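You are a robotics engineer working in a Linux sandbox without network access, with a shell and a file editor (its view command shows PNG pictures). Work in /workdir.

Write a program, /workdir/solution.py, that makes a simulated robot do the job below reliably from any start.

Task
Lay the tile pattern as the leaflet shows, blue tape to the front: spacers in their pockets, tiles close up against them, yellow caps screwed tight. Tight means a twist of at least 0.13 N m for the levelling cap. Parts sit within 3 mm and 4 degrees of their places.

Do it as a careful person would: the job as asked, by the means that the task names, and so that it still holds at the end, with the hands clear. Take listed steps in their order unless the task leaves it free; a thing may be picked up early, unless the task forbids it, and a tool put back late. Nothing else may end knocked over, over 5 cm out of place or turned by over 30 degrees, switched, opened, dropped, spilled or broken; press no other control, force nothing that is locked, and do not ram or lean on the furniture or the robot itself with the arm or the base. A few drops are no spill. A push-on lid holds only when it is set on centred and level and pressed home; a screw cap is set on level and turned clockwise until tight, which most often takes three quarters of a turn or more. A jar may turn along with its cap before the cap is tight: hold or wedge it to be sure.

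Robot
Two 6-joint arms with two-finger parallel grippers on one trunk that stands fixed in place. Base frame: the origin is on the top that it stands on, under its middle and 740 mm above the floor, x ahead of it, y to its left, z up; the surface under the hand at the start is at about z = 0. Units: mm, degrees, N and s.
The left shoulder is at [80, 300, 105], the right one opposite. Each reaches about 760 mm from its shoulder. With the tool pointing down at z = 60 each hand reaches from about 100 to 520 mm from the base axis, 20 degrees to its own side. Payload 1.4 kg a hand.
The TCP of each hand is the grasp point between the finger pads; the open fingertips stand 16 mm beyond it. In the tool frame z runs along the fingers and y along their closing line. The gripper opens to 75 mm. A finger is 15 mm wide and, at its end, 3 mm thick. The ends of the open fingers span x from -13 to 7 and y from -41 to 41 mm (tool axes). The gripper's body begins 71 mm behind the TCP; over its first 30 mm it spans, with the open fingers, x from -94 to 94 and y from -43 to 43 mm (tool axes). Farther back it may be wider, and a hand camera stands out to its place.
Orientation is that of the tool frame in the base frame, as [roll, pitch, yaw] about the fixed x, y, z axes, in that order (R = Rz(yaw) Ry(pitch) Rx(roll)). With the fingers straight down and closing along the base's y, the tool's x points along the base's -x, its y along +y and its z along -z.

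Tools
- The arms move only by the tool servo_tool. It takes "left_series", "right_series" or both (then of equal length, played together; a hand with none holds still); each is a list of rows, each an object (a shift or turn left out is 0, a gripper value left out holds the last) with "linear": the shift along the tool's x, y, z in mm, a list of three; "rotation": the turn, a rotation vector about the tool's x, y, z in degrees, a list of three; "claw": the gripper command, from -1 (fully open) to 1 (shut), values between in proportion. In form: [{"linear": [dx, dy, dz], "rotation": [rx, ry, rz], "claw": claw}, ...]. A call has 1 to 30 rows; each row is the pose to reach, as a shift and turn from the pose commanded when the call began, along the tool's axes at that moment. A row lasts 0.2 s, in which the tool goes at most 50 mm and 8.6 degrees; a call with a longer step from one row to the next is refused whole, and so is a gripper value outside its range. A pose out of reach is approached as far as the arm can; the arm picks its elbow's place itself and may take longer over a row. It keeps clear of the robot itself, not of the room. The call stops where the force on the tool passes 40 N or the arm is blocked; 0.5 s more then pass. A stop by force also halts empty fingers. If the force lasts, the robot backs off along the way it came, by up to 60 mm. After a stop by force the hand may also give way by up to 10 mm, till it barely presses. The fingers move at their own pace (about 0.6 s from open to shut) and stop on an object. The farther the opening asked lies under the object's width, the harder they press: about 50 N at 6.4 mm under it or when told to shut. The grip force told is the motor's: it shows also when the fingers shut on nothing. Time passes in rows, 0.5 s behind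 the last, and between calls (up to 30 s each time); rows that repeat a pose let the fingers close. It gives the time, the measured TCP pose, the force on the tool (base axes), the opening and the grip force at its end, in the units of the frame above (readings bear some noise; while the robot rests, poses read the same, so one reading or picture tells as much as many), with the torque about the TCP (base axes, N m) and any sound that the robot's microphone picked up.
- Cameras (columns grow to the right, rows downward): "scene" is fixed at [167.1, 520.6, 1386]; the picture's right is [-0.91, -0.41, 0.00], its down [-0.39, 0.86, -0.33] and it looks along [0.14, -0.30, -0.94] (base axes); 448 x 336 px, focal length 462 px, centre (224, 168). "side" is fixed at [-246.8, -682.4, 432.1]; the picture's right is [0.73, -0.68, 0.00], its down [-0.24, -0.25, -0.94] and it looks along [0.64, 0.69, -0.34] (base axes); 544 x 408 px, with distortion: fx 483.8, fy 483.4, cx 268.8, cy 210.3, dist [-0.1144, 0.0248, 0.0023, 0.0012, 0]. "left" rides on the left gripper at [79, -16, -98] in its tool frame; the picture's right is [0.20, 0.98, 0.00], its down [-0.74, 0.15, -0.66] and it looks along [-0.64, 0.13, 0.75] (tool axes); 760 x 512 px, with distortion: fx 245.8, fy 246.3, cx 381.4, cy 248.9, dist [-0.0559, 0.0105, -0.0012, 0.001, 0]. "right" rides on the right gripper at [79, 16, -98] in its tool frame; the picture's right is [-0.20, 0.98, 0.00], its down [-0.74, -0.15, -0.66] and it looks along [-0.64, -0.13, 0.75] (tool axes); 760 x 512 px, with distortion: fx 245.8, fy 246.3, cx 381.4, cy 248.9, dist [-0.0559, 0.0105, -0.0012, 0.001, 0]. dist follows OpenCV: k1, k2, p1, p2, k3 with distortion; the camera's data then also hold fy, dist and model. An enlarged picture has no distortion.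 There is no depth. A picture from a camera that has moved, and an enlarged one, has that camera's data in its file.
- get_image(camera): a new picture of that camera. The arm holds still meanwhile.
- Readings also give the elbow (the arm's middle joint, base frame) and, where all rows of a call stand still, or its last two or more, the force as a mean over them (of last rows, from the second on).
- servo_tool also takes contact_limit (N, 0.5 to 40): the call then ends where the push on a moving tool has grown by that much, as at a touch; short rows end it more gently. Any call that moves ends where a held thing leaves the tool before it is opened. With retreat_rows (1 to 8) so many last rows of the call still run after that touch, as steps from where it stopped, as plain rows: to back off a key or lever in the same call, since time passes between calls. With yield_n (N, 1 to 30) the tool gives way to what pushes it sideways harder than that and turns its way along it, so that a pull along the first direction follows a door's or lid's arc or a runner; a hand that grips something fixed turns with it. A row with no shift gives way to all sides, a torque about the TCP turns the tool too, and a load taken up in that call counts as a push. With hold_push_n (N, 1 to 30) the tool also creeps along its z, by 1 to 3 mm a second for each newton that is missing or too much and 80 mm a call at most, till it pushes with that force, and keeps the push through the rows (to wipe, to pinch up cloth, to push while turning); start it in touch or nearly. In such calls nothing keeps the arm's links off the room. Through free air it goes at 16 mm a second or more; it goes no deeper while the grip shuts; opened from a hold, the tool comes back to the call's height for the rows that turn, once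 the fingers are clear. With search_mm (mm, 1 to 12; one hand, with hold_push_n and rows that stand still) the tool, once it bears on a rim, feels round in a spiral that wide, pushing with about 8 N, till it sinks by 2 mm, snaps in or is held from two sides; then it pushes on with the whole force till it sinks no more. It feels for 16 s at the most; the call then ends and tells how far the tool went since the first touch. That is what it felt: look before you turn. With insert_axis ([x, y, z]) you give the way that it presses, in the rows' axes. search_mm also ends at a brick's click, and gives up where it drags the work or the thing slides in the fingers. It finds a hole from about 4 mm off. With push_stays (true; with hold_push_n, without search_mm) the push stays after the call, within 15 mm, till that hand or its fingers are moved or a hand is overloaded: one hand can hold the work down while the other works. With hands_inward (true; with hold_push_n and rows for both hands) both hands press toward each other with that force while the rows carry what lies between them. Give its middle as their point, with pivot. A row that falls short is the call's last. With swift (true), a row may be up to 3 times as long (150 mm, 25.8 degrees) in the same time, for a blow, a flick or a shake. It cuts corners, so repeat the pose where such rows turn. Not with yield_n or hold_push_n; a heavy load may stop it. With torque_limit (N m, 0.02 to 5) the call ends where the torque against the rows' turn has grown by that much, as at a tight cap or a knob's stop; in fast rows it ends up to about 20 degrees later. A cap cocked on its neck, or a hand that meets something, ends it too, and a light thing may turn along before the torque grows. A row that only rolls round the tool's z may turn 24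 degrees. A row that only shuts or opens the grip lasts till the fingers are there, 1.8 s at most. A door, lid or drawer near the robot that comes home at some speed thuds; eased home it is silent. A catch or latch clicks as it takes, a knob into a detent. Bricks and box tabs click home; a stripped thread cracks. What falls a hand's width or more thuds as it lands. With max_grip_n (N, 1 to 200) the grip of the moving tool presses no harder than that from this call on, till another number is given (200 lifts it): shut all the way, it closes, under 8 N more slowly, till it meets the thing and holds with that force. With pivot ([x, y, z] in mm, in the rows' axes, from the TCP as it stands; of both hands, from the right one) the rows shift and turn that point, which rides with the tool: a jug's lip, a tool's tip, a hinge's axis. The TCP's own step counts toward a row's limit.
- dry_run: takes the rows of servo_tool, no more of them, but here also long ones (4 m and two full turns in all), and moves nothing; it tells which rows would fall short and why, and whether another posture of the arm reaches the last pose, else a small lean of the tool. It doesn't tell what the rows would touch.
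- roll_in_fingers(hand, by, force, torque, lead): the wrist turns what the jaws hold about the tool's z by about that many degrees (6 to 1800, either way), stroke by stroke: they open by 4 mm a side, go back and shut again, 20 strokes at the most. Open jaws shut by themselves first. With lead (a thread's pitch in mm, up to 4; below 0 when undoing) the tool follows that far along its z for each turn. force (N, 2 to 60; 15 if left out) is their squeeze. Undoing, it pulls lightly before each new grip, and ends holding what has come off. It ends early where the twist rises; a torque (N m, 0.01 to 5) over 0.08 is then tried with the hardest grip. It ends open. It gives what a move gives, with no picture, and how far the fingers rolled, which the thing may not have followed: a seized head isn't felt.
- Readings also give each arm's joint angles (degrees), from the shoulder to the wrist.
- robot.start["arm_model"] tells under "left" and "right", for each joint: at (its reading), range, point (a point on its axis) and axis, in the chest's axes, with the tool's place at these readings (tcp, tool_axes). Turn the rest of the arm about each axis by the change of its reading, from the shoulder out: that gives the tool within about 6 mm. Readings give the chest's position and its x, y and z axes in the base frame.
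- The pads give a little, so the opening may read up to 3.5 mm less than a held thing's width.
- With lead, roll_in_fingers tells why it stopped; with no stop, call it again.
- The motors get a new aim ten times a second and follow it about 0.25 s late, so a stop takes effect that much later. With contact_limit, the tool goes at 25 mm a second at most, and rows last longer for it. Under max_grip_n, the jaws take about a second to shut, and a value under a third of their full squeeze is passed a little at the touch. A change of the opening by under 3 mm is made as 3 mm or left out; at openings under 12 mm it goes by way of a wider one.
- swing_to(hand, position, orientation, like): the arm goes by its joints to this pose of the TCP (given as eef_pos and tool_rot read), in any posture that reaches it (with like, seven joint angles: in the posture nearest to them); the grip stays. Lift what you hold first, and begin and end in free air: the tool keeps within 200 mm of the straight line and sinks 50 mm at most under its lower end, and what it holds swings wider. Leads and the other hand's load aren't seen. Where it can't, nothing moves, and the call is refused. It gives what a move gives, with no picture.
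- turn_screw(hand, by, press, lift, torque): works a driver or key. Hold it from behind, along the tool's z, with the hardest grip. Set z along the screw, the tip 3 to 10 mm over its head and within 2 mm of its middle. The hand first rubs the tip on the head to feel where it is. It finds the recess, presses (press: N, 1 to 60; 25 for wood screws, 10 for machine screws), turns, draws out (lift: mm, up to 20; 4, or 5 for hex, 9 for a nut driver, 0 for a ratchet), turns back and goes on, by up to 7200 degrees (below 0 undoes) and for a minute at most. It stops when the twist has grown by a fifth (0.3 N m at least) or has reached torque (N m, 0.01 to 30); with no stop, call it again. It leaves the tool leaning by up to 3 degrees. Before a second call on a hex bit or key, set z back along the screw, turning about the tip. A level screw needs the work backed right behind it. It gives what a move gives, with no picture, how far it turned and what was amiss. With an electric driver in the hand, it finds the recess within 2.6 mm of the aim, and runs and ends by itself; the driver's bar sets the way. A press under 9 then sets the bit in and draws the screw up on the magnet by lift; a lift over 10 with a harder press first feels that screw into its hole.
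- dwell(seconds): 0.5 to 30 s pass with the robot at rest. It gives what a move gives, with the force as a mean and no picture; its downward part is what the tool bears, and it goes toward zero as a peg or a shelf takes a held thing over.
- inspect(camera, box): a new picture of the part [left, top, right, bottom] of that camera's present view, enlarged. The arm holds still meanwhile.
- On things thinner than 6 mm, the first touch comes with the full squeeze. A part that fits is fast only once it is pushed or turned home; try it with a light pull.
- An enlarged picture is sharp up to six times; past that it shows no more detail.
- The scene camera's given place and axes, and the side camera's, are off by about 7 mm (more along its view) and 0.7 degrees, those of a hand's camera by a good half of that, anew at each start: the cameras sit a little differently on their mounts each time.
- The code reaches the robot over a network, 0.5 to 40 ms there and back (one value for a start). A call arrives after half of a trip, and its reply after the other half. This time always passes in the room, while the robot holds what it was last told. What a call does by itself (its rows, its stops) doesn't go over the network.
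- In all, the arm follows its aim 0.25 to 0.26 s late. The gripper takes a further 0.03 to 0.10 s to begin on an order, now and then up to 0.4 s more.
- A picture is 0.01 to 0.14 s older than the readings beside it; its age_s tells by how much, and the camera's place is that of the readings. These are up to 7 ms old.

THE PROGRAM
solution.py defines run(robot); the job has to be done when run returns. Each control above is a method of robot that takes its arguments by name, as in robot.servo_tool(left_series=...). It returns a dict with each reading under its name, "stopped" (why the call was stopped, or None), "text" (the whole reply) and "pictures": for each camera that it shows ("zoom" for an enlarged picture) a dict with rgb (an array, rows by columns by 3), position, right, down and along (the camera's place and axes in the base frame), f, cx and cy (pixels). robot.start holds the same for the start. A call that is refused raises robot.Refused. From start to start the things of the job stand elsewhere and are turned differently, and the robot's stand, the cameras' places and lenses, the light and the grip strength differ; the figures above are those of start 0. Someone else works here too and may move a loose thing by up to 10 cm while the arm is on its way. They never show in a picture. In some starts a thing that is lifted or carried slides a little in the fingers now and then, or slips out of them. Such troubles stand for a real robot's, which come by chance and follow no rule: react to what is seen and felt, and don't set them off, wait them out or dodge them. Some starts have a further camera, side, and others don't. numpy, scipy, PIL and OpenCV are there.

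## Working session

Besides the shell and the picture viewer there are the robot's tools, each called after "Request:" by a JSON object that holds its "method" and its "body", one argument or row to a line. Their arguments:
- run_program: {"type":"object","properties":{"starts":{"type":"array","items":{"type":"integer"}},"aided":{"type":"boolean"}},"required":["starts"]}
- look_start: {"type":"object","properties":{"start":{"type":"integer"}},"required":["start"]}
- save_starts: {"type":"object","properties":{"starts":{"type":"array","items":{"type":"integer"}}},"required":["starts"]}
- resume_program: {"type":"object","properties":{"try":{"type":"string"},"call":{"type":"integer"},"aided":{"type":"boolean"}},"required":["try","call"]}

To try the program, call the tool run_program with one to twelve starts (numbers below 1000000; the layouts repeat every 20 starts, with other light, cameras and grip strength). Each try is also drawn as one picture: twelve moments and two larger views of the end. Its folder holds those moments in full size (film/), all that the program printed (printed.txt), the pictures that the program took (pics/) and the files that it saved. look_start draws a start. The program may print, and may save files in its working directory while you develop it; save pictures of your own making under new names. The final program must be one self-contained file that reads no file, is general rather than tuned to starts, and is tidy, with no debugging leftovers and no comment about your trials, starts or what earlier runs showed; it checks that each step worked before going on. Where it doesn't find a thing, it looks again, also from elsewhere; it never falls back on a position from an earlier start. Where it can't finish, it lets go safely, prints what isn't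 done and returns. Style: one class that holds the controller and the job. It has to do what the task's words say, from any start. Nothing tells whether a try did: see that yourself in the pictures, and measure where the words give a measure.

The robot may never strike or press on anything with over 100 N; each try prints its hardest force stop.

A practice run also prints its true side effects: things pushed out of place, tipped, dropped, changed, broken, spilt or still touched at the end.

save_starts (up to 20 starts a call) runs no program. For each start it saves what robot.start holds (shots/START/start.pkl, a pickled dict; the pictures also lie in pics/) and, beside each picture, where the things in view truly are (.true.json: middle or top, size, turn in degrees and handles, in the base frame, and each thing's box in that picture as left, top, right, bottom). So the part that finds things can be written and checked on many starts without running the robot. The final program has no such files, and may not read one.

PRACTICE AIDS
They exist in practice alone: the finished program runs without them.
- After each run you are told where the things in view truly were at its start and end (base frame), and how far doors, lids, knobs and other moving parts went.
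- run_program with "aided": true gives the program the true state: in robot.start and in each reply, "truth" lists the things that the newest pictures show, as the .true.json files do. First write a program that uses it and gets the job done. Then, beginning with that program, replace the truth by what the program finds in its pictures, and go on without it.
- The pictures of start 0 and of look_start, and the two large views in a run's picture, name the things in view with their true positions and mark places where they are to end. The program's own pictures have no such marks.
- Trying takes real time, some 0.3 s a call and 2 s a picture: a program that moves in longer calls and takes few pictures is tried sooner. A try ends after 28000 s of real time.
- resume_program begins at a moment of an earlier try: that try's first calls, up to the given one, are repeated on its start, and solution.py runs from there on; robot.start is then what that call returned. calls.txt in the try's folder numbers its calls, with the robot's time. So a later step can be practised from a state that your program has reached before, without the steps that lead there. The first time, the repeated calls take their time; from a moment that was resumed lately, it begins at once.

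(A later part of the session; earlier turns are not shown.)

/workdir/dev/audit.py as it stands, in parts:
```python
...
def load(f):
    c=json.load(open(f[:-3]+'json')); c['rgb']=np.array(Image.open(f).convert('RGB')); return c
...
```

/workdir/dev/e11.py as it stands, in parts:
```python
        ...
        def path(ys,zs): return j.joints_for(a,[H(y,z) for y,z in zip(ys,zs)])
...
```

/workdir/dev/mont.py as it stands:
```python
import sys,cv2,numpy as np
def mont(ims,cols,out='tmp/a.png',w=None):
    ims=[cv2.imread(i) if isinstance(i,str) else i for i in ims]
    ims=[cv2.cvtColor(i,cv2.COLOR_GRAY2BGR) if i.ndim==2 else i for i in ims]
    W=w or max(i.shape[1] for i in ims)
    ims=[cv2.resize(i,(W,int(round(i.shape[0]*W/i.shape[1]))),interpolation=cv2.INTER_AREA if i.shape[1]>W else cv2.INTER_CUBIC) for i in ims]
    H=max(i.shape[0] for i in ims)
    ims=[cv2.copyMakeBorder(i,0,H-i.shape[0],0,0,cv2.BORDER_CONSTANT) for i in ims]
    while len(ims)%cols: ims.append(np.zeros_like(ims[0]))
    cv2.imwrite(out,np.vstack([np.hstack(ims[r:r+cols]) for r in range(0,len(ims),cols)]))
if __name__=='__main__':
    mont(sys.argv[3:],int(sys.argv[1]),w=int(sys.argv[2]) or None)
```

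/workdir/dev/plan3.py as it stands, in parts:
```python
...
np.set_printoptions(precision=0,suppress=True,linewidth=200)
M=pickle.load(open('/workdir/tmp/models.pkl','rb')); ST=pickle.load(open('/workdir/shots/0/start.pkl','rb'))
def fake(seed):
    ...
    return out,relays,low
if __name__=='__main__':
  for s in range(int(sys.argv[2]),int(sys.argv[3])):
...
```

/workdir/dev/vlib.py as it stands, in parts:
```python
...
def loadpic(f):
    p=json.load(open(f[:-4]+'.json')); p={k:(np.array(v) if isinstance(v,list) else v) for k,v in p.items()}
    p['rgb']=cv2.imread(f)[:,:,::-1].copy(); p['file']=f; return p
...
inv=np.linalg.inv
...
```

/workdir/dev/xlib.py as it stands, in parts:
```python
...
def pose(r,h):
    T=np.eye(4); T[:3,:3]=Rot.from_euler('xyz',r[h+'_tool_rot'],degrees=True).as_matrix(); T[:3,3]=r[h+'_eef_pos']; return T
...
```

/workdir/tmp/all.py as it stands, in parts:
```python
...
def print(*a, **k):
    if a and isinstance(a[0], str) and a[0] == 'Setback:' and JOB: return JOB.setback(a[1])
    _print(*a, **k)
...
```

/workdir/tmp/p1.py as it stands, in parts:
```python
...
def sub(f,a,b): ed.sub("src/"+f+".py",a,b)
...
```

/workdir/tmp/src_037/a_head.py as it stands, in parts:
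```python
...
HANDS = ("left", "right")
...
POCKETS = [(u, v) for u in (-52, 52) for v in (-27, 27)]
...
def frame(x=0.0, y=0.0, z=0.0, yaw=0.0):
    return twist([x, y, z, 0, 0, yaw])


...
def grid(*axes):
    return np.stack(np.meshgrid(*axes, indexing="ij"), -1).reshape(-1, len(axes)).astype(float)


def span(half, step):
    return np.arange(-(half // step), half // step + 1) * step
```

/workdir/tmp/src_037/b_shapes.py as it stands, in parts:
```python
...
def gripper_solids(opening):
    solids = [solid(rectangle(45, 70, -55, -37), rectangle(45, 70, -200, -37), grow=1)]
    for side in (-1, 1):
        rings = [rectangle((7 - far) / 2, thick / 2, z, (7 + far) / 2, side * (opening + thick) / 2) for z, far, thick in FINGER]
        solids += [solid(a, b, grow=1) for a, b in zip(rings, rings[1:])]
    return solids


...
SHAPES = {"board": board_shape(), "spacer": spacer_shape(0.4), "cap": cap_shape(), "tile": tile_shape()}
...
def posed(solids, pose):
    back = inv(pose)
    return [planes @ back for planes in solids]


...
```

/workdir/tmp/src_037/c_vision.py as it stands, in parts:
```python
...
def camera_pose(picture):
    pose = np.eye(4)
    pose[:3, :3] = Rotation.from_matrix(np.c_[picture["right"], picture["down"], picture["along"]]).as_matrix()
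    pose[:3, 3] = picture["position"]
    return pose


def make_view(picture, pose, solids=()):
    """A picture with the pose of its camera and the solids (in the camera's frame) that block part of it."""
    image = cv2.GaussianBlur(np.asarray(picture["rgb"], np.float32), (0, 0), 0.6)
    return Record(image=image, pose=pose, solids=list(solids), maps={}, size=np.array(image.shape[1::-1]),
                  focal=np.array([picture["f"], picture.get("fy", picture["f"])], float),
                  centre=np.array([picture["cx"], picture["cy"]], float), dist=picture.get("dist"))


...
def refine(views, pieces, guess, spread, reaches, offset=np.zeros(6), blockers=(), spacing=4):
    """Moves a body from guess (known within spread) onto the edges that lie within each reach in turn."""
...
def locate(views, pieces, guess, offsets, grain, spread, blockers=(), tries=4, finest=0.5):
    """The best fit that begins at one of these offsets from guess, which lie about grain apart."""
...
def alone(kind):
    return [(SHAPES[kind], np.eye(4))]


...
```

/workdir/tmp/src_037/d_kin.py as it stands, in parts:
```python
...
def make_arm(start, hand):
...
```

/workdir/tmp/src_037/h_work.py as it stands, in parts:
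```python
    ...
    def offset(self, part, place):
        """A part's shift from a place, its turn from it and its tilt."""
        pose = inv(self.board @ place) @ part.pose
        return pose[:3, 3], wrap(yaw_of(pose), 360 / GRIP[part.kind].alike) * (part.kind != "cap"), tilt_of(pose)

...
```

View /workdir/tmp/a.png

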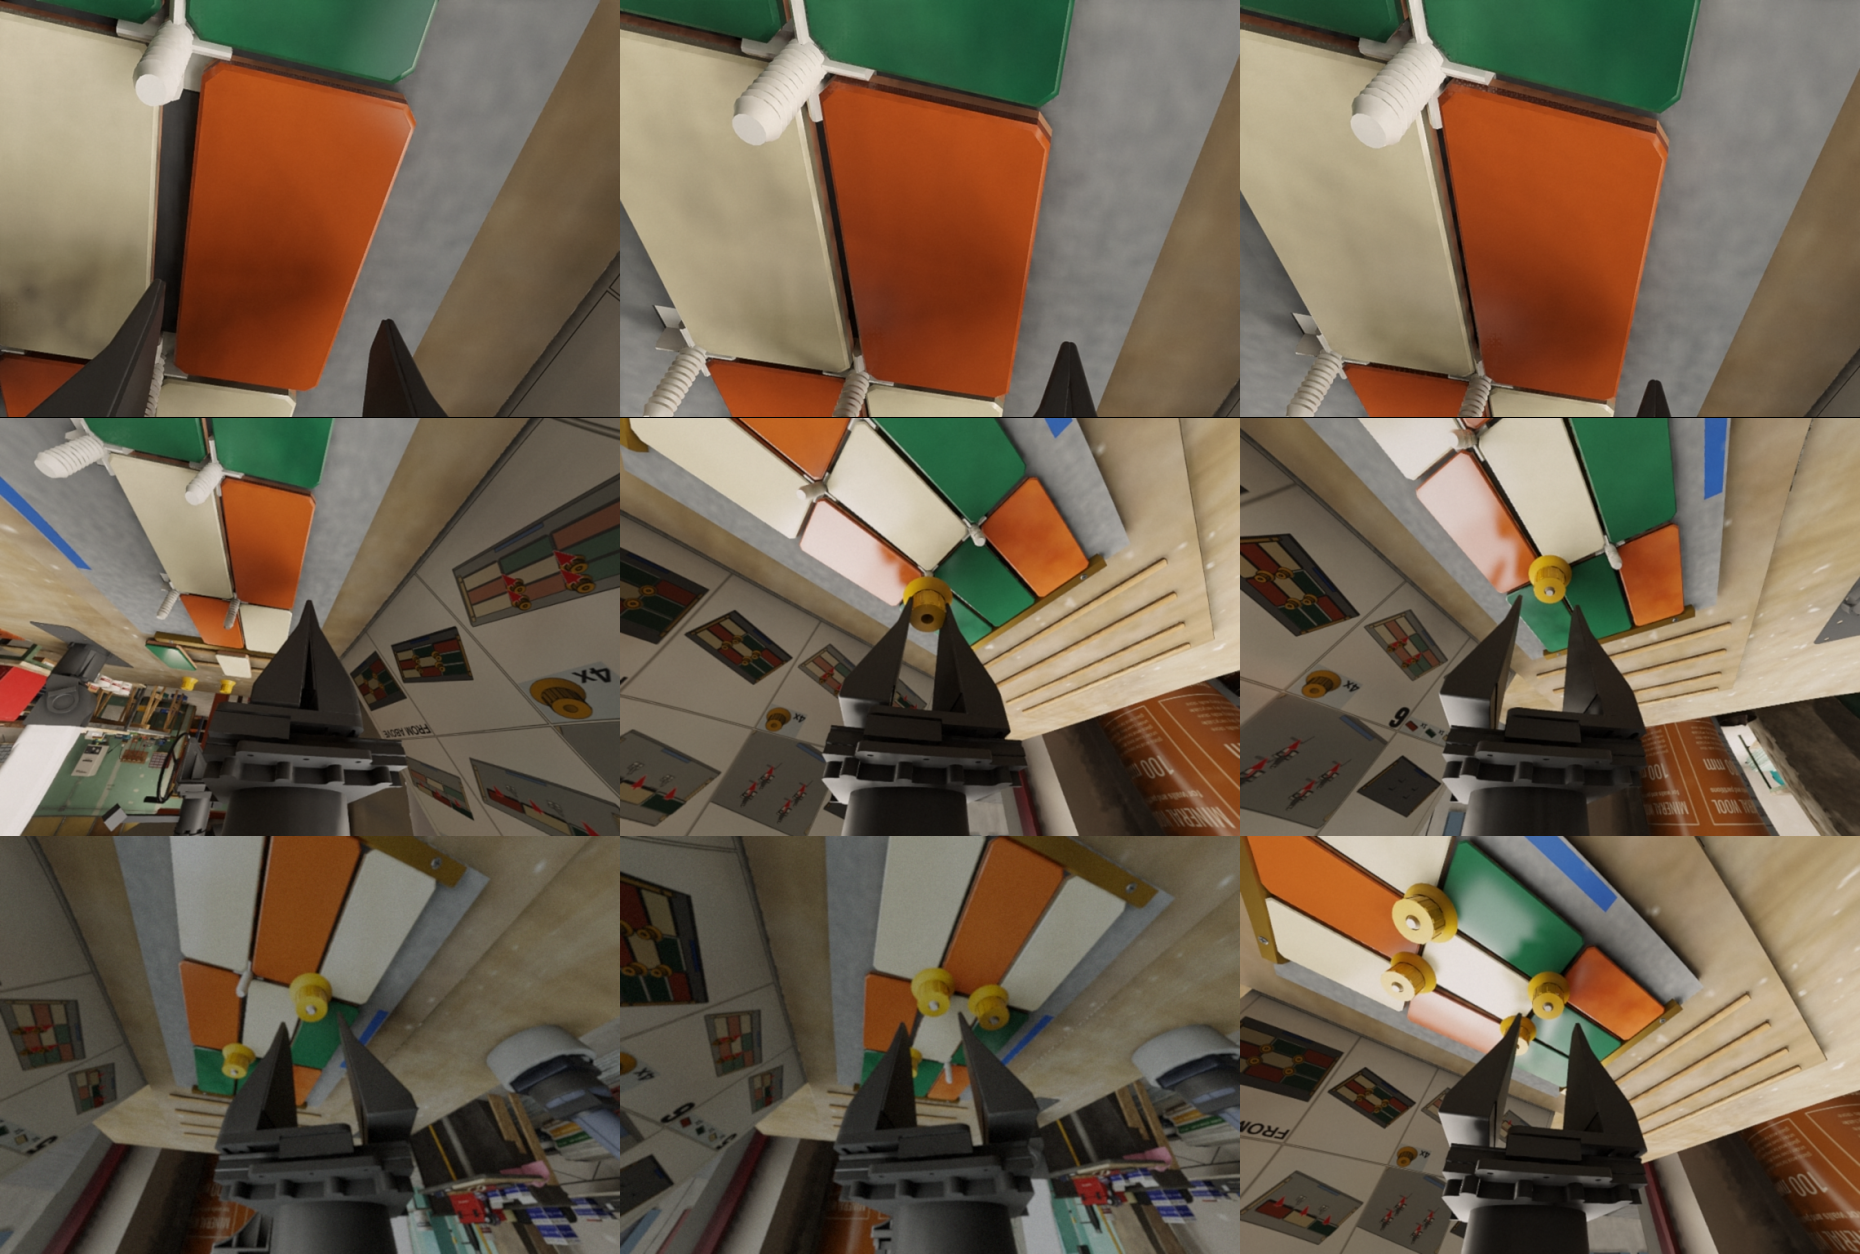

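```bash
cd /workdir; sed -n 1,60p dev/lib.py; cat runs/038_start705/pics/322_left.json; cat tmp/tt2.py
```

```text
import sys,time,os,pickle,json,glob; sys.path.insert(0,'/workdir/dev')
exec(''.join(open(f'/workdir/src/{n}.py').read() for n in('a_head','b_shapes','c_vision','d_kin')))
from vlib import loadpic,mont
np.set_printoptions(precision=2,suppress=True,linewidth=200)
def overlay(view,items,s=1,crop=None):
    im=cv2.resize(np.clip(view.image[:,:,::-1],0,255).astype(np.uint8),None,fx=s,fy=s,interpolation=cv2.INTER_CUBIC)
    for (pieces,pose,*bl),col in zip(items,itertools.cycle([(255,0,255),(255,128,0),(0,0,255)])):
        m=outline(view,pieces,pose,4/s,bl[0] if bl else ())
        for u in project(view,apply(inv(view.pose)@pose,m.points))*s: im[int(u[1]),int(u[0])]=col
    return im
def shape_opt(groups,make,g0,gs,spread,reaches,verbose=True):
    """groups: list of Record(views=[(view,arg)], pose, blockers). make(g,arg)->shape"""
    g=np.array(g0,float); gs=np.array(gs,float); free=np.nonzero(gs>0)[0]
    for G in groups: G.off=np.zeros(6)
    for reach in reaches:
        obs=[]
        for gi,G in enumerate(groups):
            pose=G.pose@twist(G.off)
            for v,arg in G.views:
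                S=make(g,arg); m=outline(v,[(S,np.eye(4))],pose,4,getattr(G,'blockers',()))
                if len(m.points)<6: continue
                tc=inv(v.pose); eye=inv(tc@pose)[:3,3]
                def E(S): return np.r_[S.edges,flank_edges(S,eye)]
                e=E(S)[m.index]; t=norm(m.points-e[:,:3],axis=1)/norm(e[:,3:6]-e[:,:3],axis=1)
                loc=apply(tc@pose,m.points); px=project(v,loc); w=project(v,apply(tc@pose,m.points+.1*m.ways))-px; w/=norm(w,axis=1)[:,None]+1e-12; n=np.c_[w[:,1],-w[:,0]]
                win=np.maximum(reach*v.focal[0]/loc[:,2],2.); pl,stg=crossings(v,px,w,win,m.signs)
                vo=stg*np.exp(-.5*(pl/(win[:,None]*.6))**2); b=vo.argmax(1); r=np.arange(len(b)); d=pl[r,b]; wt=vo[r,b]
                Jp=np.stack([((project(v,apply(tc@G.pose@twist(G.off+.01*k),m.points))-px)*n).sum(1)/.01 for k in np.eye(6)],1)
                Jg=[]
                for k in free:
                    g2=g.copy(); g2[k]+=.01; e2=E(make(g2,arg))[m.index]; P=e2[:,:3]+t[:,None]*(e2[:,3:6]-e2[:,:3]); Jg.append(((project(v,apply(tc@pose,P))-px)*n).sum(1)/.01)
                obs.append((gi,np.array(Jg).T,Jp,d,wt,m.index,d*loc[:,2]/v.focal[0]))
        N=len(free)+6*len(groups); H=np.zeros((N,N)); bb=np.zeros(N)
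        for gi,Jg,Jp,d,wt,_,_ in obs:
            idx=np.r_[np.arange(len(free)),len(free)+6*gi+np.arange(6)]; J=np.c_[Jg,Jp]; H[np.ix_(idx,idx)]+=J.T@(J*wt[:,None]); bb[idx]+=J.T@(wt*d)
        pr=1/np.r_[gs[free],np.tile(spread,len(groups))]**2; x0=np.r_[(g-g0)[free],np.concatenate([G.off for G in groups])]
        dx=np.linalg.solve(H+np.diag(pr),bb-pr*x0); g[free]+=dx[:len(free)]
        for gi,G in enumerate(groups): G.off+=dx[len(free)+6*gi:][:6]
    if verbose: print('g',g,'q %.2f'%np.mean(np.concatenate([o[4] for o in obs])),'rms px %.2f'%np.sqrt(np.average(np.concatenate([o[3] for o in obs])**2,weights=np.concatenate([o[4] for o in obs]))),'\n sd',np.sqrt(np.diag(inv(H+np.diag(pr))))[:len(free)])
    return g,obs
class Run:
    def __init__(s,d):
        s.d=d if os.path.isdir(d) else glob.glob(f'/workdir/runs/{d}')[0]; s.D=pickle.load(open(s.d+'/log.pkl','rb')); s.log=s.D['log']
        s.views={e['tag']:e for e in s.log if e['kind']=='view'}; s.fits=[e for e in s.log if e['kind']=='fit']
        fs=sorted(glob.glob(s.d+'/pics/*.png'),key=lambda f:int(os.path.basename(f).split('_')[0])); tags=s.D.get('pics') or list(s.views); s.files=dict(zip(tags[::-1],fs[::-1]))
    def file(s,tag): return s.files[tag]
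    def view(s,tag):
        if isinstance(tag,int): tag=[t for t in s.views if t[0]==tag][0]
        e=s.views[tag]; v=make_view(loadpic(s.file(tag)),e['pose'],posed(gripper_solids(e['opening']),inv(e['arm']['camera']))); v.e=e; return v
    def arm(s,h): return Record(**s.D['arms'][h])
    def draw(s,e,i=0,sc=1):
        v=s.view(e['tags'][i]); P=[(SHAPES[n] if n!='other' else finger_shape(v.e['opening']),T) for n,T in e['pieces']]
        if e['pieces'][0][0]=='other': v.solids=[]
        im=overlay(v,[(P,e['fit']['pose'] if e['fit'] else e['guess'],e['blockers'])],sc)
        cv2.putText(im,'%d %s q%.2f'%(e['tags'][i][0],e['by'],e['fit']['quality'] if e['fit'] else -1),(5,20),0,.6,(255,0,0),2); return im
    def fitline(s,e):
        f=e['fit']; return '%s %s %s '%([t[0] for t in e['tags']],e['by'],e['pieces'][0][0])+('q%.2f n%d off %s cpu %.1f'%(f['quality'],f['seen'],f['offset'],e['cpu']) if f else 'None')
{"position": [437.7, 129.9, 142.9], "right": [0.9759, 0.2118, -0.0537], "down": [0.1586, -0.5179, 0.8406], "along": [0.1503, -0.8288, -0.539], "f": 245.8, "cx": 381.4, "cy": 248.9, "fy": 246.3, "dist": [-0.0559, 0.0105, -0.0012, 0.001, 0], "model": "radial", "age_s": 0.051}import sys,pickle,numpy as np
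run,a,b=sys.argv[1],int(sys.argv[2]),int(sys.argv[3])
T=pickle.load(open(f'runs/{run}/truth.pkl','rb')); board=None
kinds=sys.argv[4:] or ['tile']
for n,stack,things in T:
    things=things['things'] if isinstance(things,dict) else things
    for t in things:
        if t['name']=='backer board': board=t
    if not a<=n<=b or not board: continue
    c,s=np.cos(np.radians(board['yaw'])),np.sin(np.radians(board['yaw'])); out=[]
    for t in things:
        d=np.array(t['centre'][:2])-board['centre'][:2]; u,v=c*d[0]+s*d[1],-s*d[0]+c*d[1]
        if any(k in t['name'] for k in kinds) and abs(u)<170 and abs(v)<120: out.append('(%.1f,%.1f,%.1f,%.0f)'%(u,v,t['centre'][2],(t['yaw']-board['yaw']+45)%90-45))
    print(n,stack[-3:-1],' '.join(out))
print(board); print([t for t in things if 'spacer' in t['name']][:1])
```

```bash
cd /workdir; cat > dev/meas.py <<'EOF'
# python3 dev/meas.py RUN x,y,yaw from to [slots...] : laid tiles in the board's frame, from a harness-free run's own pictures
import sys; sys.path.insert(0,'/workdir/dev')
from lib import *
def pairs(run,a,b):
    fs=sorted(glob.glob(f'/workdir/runs/{run}/pics/*.png'),key=lambda f:int(os.path.basename(f).split('_')[0])); out=[]
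    for f,g in zip(fs,fs[1:]):
        n=int(os.path.basename(f).split('_')[0])
        if a<=n<=b and f.endswith(('left.png','right.png')) and g.endswith('zoom.png'): out.append((n,f,g))
    return out
def view(f,cam):
    p=loadpic(f); return make_view(p,camera_pose(p),posed(gripper_solids(40),inv(cam))+posed(gripper_solids(0),inv(cam))+posed(gripper_solids(56),inv(cam)))
if __name__=='__main__':
    run=sys.argv[1]; x,y,yaw=map(float,sys.argv[2].split(',')); B0=frame(x,y,25,yaw); st=pickle.load(open('/workdir/shots/0/start.pkl','rb'))
    cams={h:make_arm(st,h).camera for h in HANDS}; homes=[(u,v) for v in(54,0,-54) for u in(-104,0,104)]
    for n,f,g in pairs(run,int(sys.argv[3]),int(sys.argv[4])):
        h='left' if 'left' in f else 'right'; V=[view(f,cams[h]),view(g,cams[h])]
        pieces=alone('board')+[(SHAPES['tile'],frame(u,v)) for u,v in homes[3:6]]+[(SHAPES['spacer'],frame(u,v,-4)) for u,v in POCKETS]
        bl=[s for u,v in homes[:3]+homes[6:] for s in posed(SHAPES['tile'].solids,frame(u,v))]
        cen=frame(*V[0].pose[:3,3]); pc=[(s,inv(cen)@B0@P) for s,P in pieces]
        fit=locate(V[:1],pc,cen,grid(span(24,6),span(24,6),span(18,9),span(6,3),span(6,3),span(6,3)),6,[30,30,30,8,8,8],tries=10,finest=1.2)
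        B=fit.pose@inv(cen)@B0
        fit=refine(V,pieces,B,[3,3,3,2,2,2],(2,1.3,.9,.7,.6),blockers=[b@inv(B) for b in bl]); B=fit.pose; out=[]
        for u,v in homes:
            if len(sys.argv)>5 and '%d,%d'%(u,v) not in sys.argv[5:]: continue
            blk=[s for w in homes if w!=(u,v) for s in posed(SHAPES['tile'].solids,B@frame(*w))]+posed(SHAPES['board'].solids,B)+[s for w in POCKETS for s in posed(SHAPES['spacer'].solids,B@frame(*w,-4))]
            t=locate(V[:1],alone('tile'),B@frame(u,v),grid(span(3,1),span(7,1),[0],[0],[0],span(4,1)),1,[3,6,.2,.1,.1,3],blk,tries=3,finest=.5)
            if t and t.quality>.3: out.append('(%d,%d) %5.1f %5.1f %4.1f q%.2f'%(u,v,*t.offset[[0,1,5]],t.quality))
            else: out.append('(%d,%d) %22s'%(u,v,'-'))
        print(n,h[0],'q%.2f'%fit.quality,' | '.join(out),flush=True)
EOF
export OMP_NUM_THREADS=1 OPENBLAS_NUM_THREADS=1
python3 dev/meas.py 038_start705 370,40,-90 305 460 -104,54 0,54 104,54 0,0 > tmp/pa.txt & python3 dev/meas.py 038_start739 320,40,-90 250 440 -104,54 0,54 104,54 -104,0 > tmp/pb.txt; wait; cat tmp/pa.txt; echo; cat tmp/pb.txt
```

```text
<string>:430: RuntimeWarning: divide by zero encountered in scalar divide
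<string>:430: RuntimeWarning: divide by zero encountered in scalar divide
Traceback (most recent call last):
  File "/workdir/dev/meas.py", line 20, in <module>
    fit=locate(V[:1],pc,cen,grid(span(24,6),span(24,6),span(18,9),span(6,3),span(6,3),span(6,3)),6,[30,30,30,8,8,8],tries=10,finest=1.2)
  File "<string>", line 437, in locate
  File "<string>", line 359, in agreement
  File "<string>", line 353, in edge_map
cv2.error: OpenCV(4.12.0) /io/opencv/modules/imgproc/src/smooth.dispatch.cpp:293: error: (-215:Assertion failed) ksize.width > 0 && ksize.width % 2 == 1 && ksize.height > 0 && ksize.height % 2 == 1 in function 'createGaussianKernels'

Traceback (most recent call last):
  File "/workdir/dev/meas.py", line 20, in <module>
    fit=locate(V[:1],pc,cen,grid(span(24,6),span(24,6),span(18,9),span(6,3),span(6,3),span(6,3)),6,[30,30,30,8,8,8],tries=10,finest=1.2)
  File "<string>", line 437, in locate
  File "<string>", line 359, in agreement
  File "<string>", line 353, in edge_map
cv2.error: OpenCV(4.12.0) /io/opencv/modules/imgproc/src/smooth.dispatch.cpp:293: error: (-215:Assertion failed) ksize.width > 0 && ksize.width % 2 == 1 && ksize.height > 0 && ksize.height % 2 == 1 in function 'createGaussianKernels'
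```

```bash
cd /workdir; python3 - <<'EOF'
import sys; sys.path.insert(0,'dev'); import ed
ed.sub('dev/meas.py',"cen=frame(*V[0].pose[:3,3]);","cen=frame(*V[0].pose[:3,3]+130*V[0].pose[:3,2]);")
EOF
export OMP_NUM_THREADS=1 OPENBLAS_NUM_THREADS=1
python3 dev/meas.py 038_start705 370,40,-90 305 460 -104,54 0,54 104,54 0,0 > tmp/pa.txt & python3 dev/meas.py 038_start739 320,40,-90 250 440 -104,54 0,54 104,54 -104,0 > tmp/pb.txt; wait; cat tmp/pa.txt; echo; cat tmp/pb.txt
```

```text
308 l q0.55 (-104,54)   0.6   0.2  0.3 q0.64 | (0,54)  -1.5   4.5  0.4 q0.62 | (104,54)                      - | (0,0)  -1.8  -0.1 -0.1 q0.67
316 l q0.53 (-104,54)   0.7   0.3  0.0 q0.68 | (0,54)   0.4   0.6  0.2 q0.71 | (104,54)                      - | (0,0)  -0.1  -0.0  0.0 q0.69
322 l q0.51 (-104,54)   0.7   0.1  0.0 q0.63 | (0,54)   0.4  -0.3 -0.3 q0.72 | (104,54)   0.5  -0.2 -1.0 q0.54 | (0,0)  -0.2  -0.2 -0.1 q0.72
332 l q0.66 (-104,54)   0.2   0.5 -0.1 q0.63 | (0,54)   0.5   0.3  0.2 q0.71 | (104,54)                      - | (0,0)                      -
335 l q0.60 (-104,54)  -0.1   0.9 -0.5 q0.55 | (0,54)  -0.5  -0.2  0.0 q0.75 | (104,54)                      - | (0,0)                      -
341 l q0.82 (-104,54)   0.2  -1.0 -0.4 q0.49 | (0,54)  -0.5  -1.4 -0.0 q0.79 | (104,54)                      - | (0,0)                      -
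348 l q0.77 (-104,54)   0.4  -0.5 -0.2 q0.66 | (0,54)  -0.5  -1.5 -0.6 q0.69 | (104,54)                      - | (0,0)                      -
354 l q0.67 (-104,54)   0.6  -0.6 -0.2 q0.61 | (0,54)  -0.2  -1.3 -0.6 q0.71 | (104,54)                      - | (0,0)  -1.3  -0.3  0.5 q0.58
364 r q0.48 (-104,54)                      - | (0,54)   3.3  -2.6 -0.2 q0.61 | (104,54)   0.9  -3.5 -0.0 q0.49 | (0,0)                      -
367 r q0.53 (-104,54)                      - | (0,54)   0.9  -3.4  0.4 q0.63 | (104,54)   0.9  -3.5 -0.0 q0.45 | (0,0)                      -
375 r q0.61 (-104,54)                      - | (0,54)   0.9  -1.0 -0.4 q0.66 | (104,54)   1.1  -1.4  0.0 q0.53 | (0,0)                      -
382 r q0.63 (-104,54)                      - | (0,54)   0.3  -1.0 -0.4 q0.62 | (104,54)  -0.2  -0.5  0.1 q0.59 | (0,0)                      -
389 r q0.63 (-104,54)                      - | (0,54)   0.4  -1.3 -0.0 q0.63 | (104,54)   0.9  -0.5  0.1 q0.60 | (0,0)                      -
398 r q0.45 (-104,54)   1.0   0.0 -0.9 q0.49 | (0,54)  -0.0  -1.3 -0.3 q0.51 | (104,54)  -0.6  -0.4  0.2 q0.52 | (0,0)  -0.6   0.4 -0.1 q0.39
401 r q0.48 (-104,54)   3.8   0.0 -0.2 q0.66 | (0,54)   0.6  -1.2 -0.3 q0.59 | (104,54)  -0.4  -0.6  0.5 q0.67 | (0,0)  -0.5   0.6 -0.2 q0.55
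408 r q0.47 (-104,54)   1.7  -1.7 -0.1 q0.47 | (0,54)  -0.2  -0.1  2.6 q0.46 | (104,54)  -0.4  -0.2  0.5 q0.61 | (0,0)  -0.1   0.2  0.1 q0.49
415 r q0.47 (-104,54)   3.8  -1.4  0.1 q0.62 | (0,54)   0.4   0.4  2.2 q0.52 | (104,54)  -0.5  -0.3  0.2 q0.63 | (0,0)   0.1   0.0  0.5 q0.37
422 r q0.43 (-104,54)   1.2  -1.3 -0.2 q0.53 | (0,54)   0.2   0.6  2.2 q0.58 | (104,54)  -1.0  -0.2  0.4 q0.61 | (0,0)  -0.1   0.4  0.1 q0.55
432 r q0.47 (-104,54)  -0.0  -0.9 -0.1 q0.66 | (0,54)  -0.1  -0.1  0.4 q0.67 | (104,54)                      - | (0,0)  -0.3   0.6 -0.1 q0.50
438 r q0.49 (-104,54)   0.2  -1.2 -0.3 q0.52 | (0,54)  -2.6  -0.5  0.4 q0.51 | (104,54)                      - | (0,0)  -0.1  -0.4 -1.0 q0.48
447 l q0.47 (-104,54)  -2.7  -4.7  0.1 q0.30 | (0,54)   0.2   1.6  1.2 q0.61 | (104,54)   0.0  -0.3 -0.4 q0.60 | (0,0)  -0.2   0.6 -0.1 q0.57
454 l q0.43 (-104,54)   1.9  -0.8  1.2 q0.44 | (0,54)   0.0   1.6  1.3 q0.63 | (104,54)  -0.1  -0.2 -0.3 q0.60 | (0,0)   0.6   0.2 -0.2 q0.54
457 l q0.43 (-104,54)   0.0  -0.4  1.4 q0.45 | (0,54)  -0.1   1.6  1.4 q0.46 | (104,54)   0.0   0.1 -0.4 q0.54 | (0,0)   0.3   0.0 -0.1 q0.47

256 l q0.63 (-104,54)  -1.1   4.7 -0.2 q0.54 | (0,54)                      - | (104,54)                      - | (-104,0)  -0.2  -0.1  0.2 q0.60
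265 l q0.62 (-104,54)  -0.6   1.0 -1.1 q0.58 | (0,54)                      - | (104,54)                      - | (-104,0)  -0.2  -0.2 -0.0 q0.74
275 r q0.49 (-104,54)                      - | (0,54)                      - | (104,54)   1.5  -0.9  0.3 q0.35 | (-104,0)                      -
278 r q0.60 (-104,54)                      - | (0,54)                      - | (104,54)                      - | (-104,0)                      -
287 r q0.62 (-104,54)                      - | (0,54)                      - | (104,54)   1.7   5.2 -0.1 q0.60 | (-104,0)                      -
295 r q0.57 (-104,54)                      - | (0,54)                      - | (104,54)  -0.1   1.6 -0.1 q0.55 | (-104,0)                      -
301 r q0.56 (-104,54)                      - | (0,54)                      - | (104,54)   0.5  -0.3  0.4 q0.45 | (-104,0)                      -
312 l q0.51 (-104,54)   1.0   0.8 -0.8 q0.73 | (0,54)  -3.3   0.9  1.2 q0.33 | (104,54)                      - | (-104,0)   0.3  -0.1 -0.2 q0.64
315 l q0.55 (-104,54)   1.2   0.4 -0.8 q0.70 | (0,54)   2.8   3.0 -0.0 q0.54 | (104,54)                      - | (-104,0)   0.6  -0.6 -0.2 q0.65
325 l q0.60 (-104,54)   0.8   0.4 -1.1 q0.67 | (0,54)   0.7   5.6 -0.2 q0.63 | (104,54)                      - | (-104,0)   0.6  -0.7 -0.3 q0.63
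333 l q0.58 (-104,54)   0.7   0.5 -1.2 q0.61 | (0,54)   1.1  -0.8 -0.3 q0.61 | (104,54)                      - | (-104,0)   3.7  -0.8  0.1 q0.75
343 l q0.52 (-104,54)  -0.4  -1.8 -0.1 q0.46 | (0,54)  -0.5  -2.7  0.0 q0.69 | (104,54)                      - | (-104,0)  -1.4   3.0 -1.1 q0.60
346 l q0.75 (-104,54)   0.3   1.0 -1.2 q0.61 | (0,54)   0.5  -0.2  0.3 q0.82 | (104,54)                      - | (-104,0)   0.0   0.1  0.4 q0.73
353 l q0.53 (-104,54)  -0.4   0.1  0.6 q0.48 | (0,54)  -0.2  -1.6  0.4 q0.67 | (104,54)                      - | (-104,0)  -0.0   0.0 -1.9 q0.66
361 l q0.52 (-104,54)  -0.0   2.3  0.8 q0.51 | (0,54)  -0.4  -0.4 -0.5 q0.68 | (104,54)                      - | (-104,0)   0.2   2.8 -2.1 q0.68
371 r q0.48 (-104,54)                      - | (0,54)   3.2  -2.3 -0.3 q0.69 | (104,54)   0.9  -3.6  0.4 q0.46 | (-104,0)                      -
374 r q0.63 (-104,54)                      - | (0,54)   2.5  -0.7 -0.1 q0.77 | (104,54)   0.1  -0.4  0.6 q0.46 | (-104,0)                      -
381 r q0.62 (-104,54)                      - | (0,54)   0.1  -0.5  0.3 q0.66 | (104,54)   0.4  -0.3  0.6 q0.46 | (-104,0)                      -
387 r q0.58 (-104,54)                      - | (0,54)   2.0   0.2 -0.6 q0.72 | (104,54)   0.9  -0.1  0.1 q0.59 | (-104,0)                      -
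393 r q0.62 (-104,54)                      - | (0,54)   2.3  -0.1 -0.9 q0.70 | (104,54)  -0.7  -0.4  0.3 q0.60 | (-104,0)                      -
403 r q0.46 (-104,54)   1.7   0.9 -0.4 q0.53 | (0,54)   0.3  -1.2  0.3 q0.61 | (104,54)  -1.2   0.3  1.2 q0.59 | (-104,0)                      -
406 r q0.54 (-104,54)   1.3  -0.2  0.3 q0.55 | (0,54)   1.8  -1.6  0.2 q0.60 | (104,54)  -1.0   0.0  1.3 q0.65 | (-104,0)                      -
413 r q0.54 (-104,54)   1.8  -0.7  0.4 q0.50 | (0,54)   2.1  -1.9  0.5 q0.61 | (104,54)  -0.8   0.1  1.6 q0.70 | (-104,0)                      -
420 r q0.58 (-104,54)   1.2   1.0 -0.2 q0.59 | (0,54)   0.4  -0.9 -0.0 q0.66 | (104,54)  -1.2  -0.3  0.9 q0.79 | (-104,0)   3.1   0.8 -0.1 q0.67
427 r q0.40 (-104,54)  -0.1   0.3  1.6 q0.52 | (0,54)   0.1  -1.2  0.3 q0.57 | (104,54)   1.4   0.7  0.0 q0.41 | (-104,0)   0.3   1.4 -1.9 q0.71
434 r q0.38 (-104,54)   0.4   0.1  1.8 q0.55 | (0,54)   0.4  -0.5  1.0 q0.56 | (104,54)  -0.8   0.6  0.2 q0.59 | (-104,0)   0.6   1.2 -1.9 q0.69
439 r q0.47 (-104,54)  -0.2   1.8  0.3 q0.64 | (0,54)   0.4  -0.2  0.2 q0.54 | (104,54)  -1.1   0.2  0.5 q0.61 | (-104,0)  -0.1   2.9 -0.9 q0.68
```

```bash
cd /workdir; P=runs/038_start705/pics; Q=runs/038_start739/pics; python3 dev/mont.py 3 620 $P/402_zoom.png $P/409_zoom.png $P/416_zoom.png $P/401_right.png $P/408_right.png $P/415_right.png $Q/347_zoom.png $Q/354_zoom.png $Q/362_zoom.png $Q/346_left.png $Q/353_left.png $Q/361_left.png
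```

```text
(no output)
```

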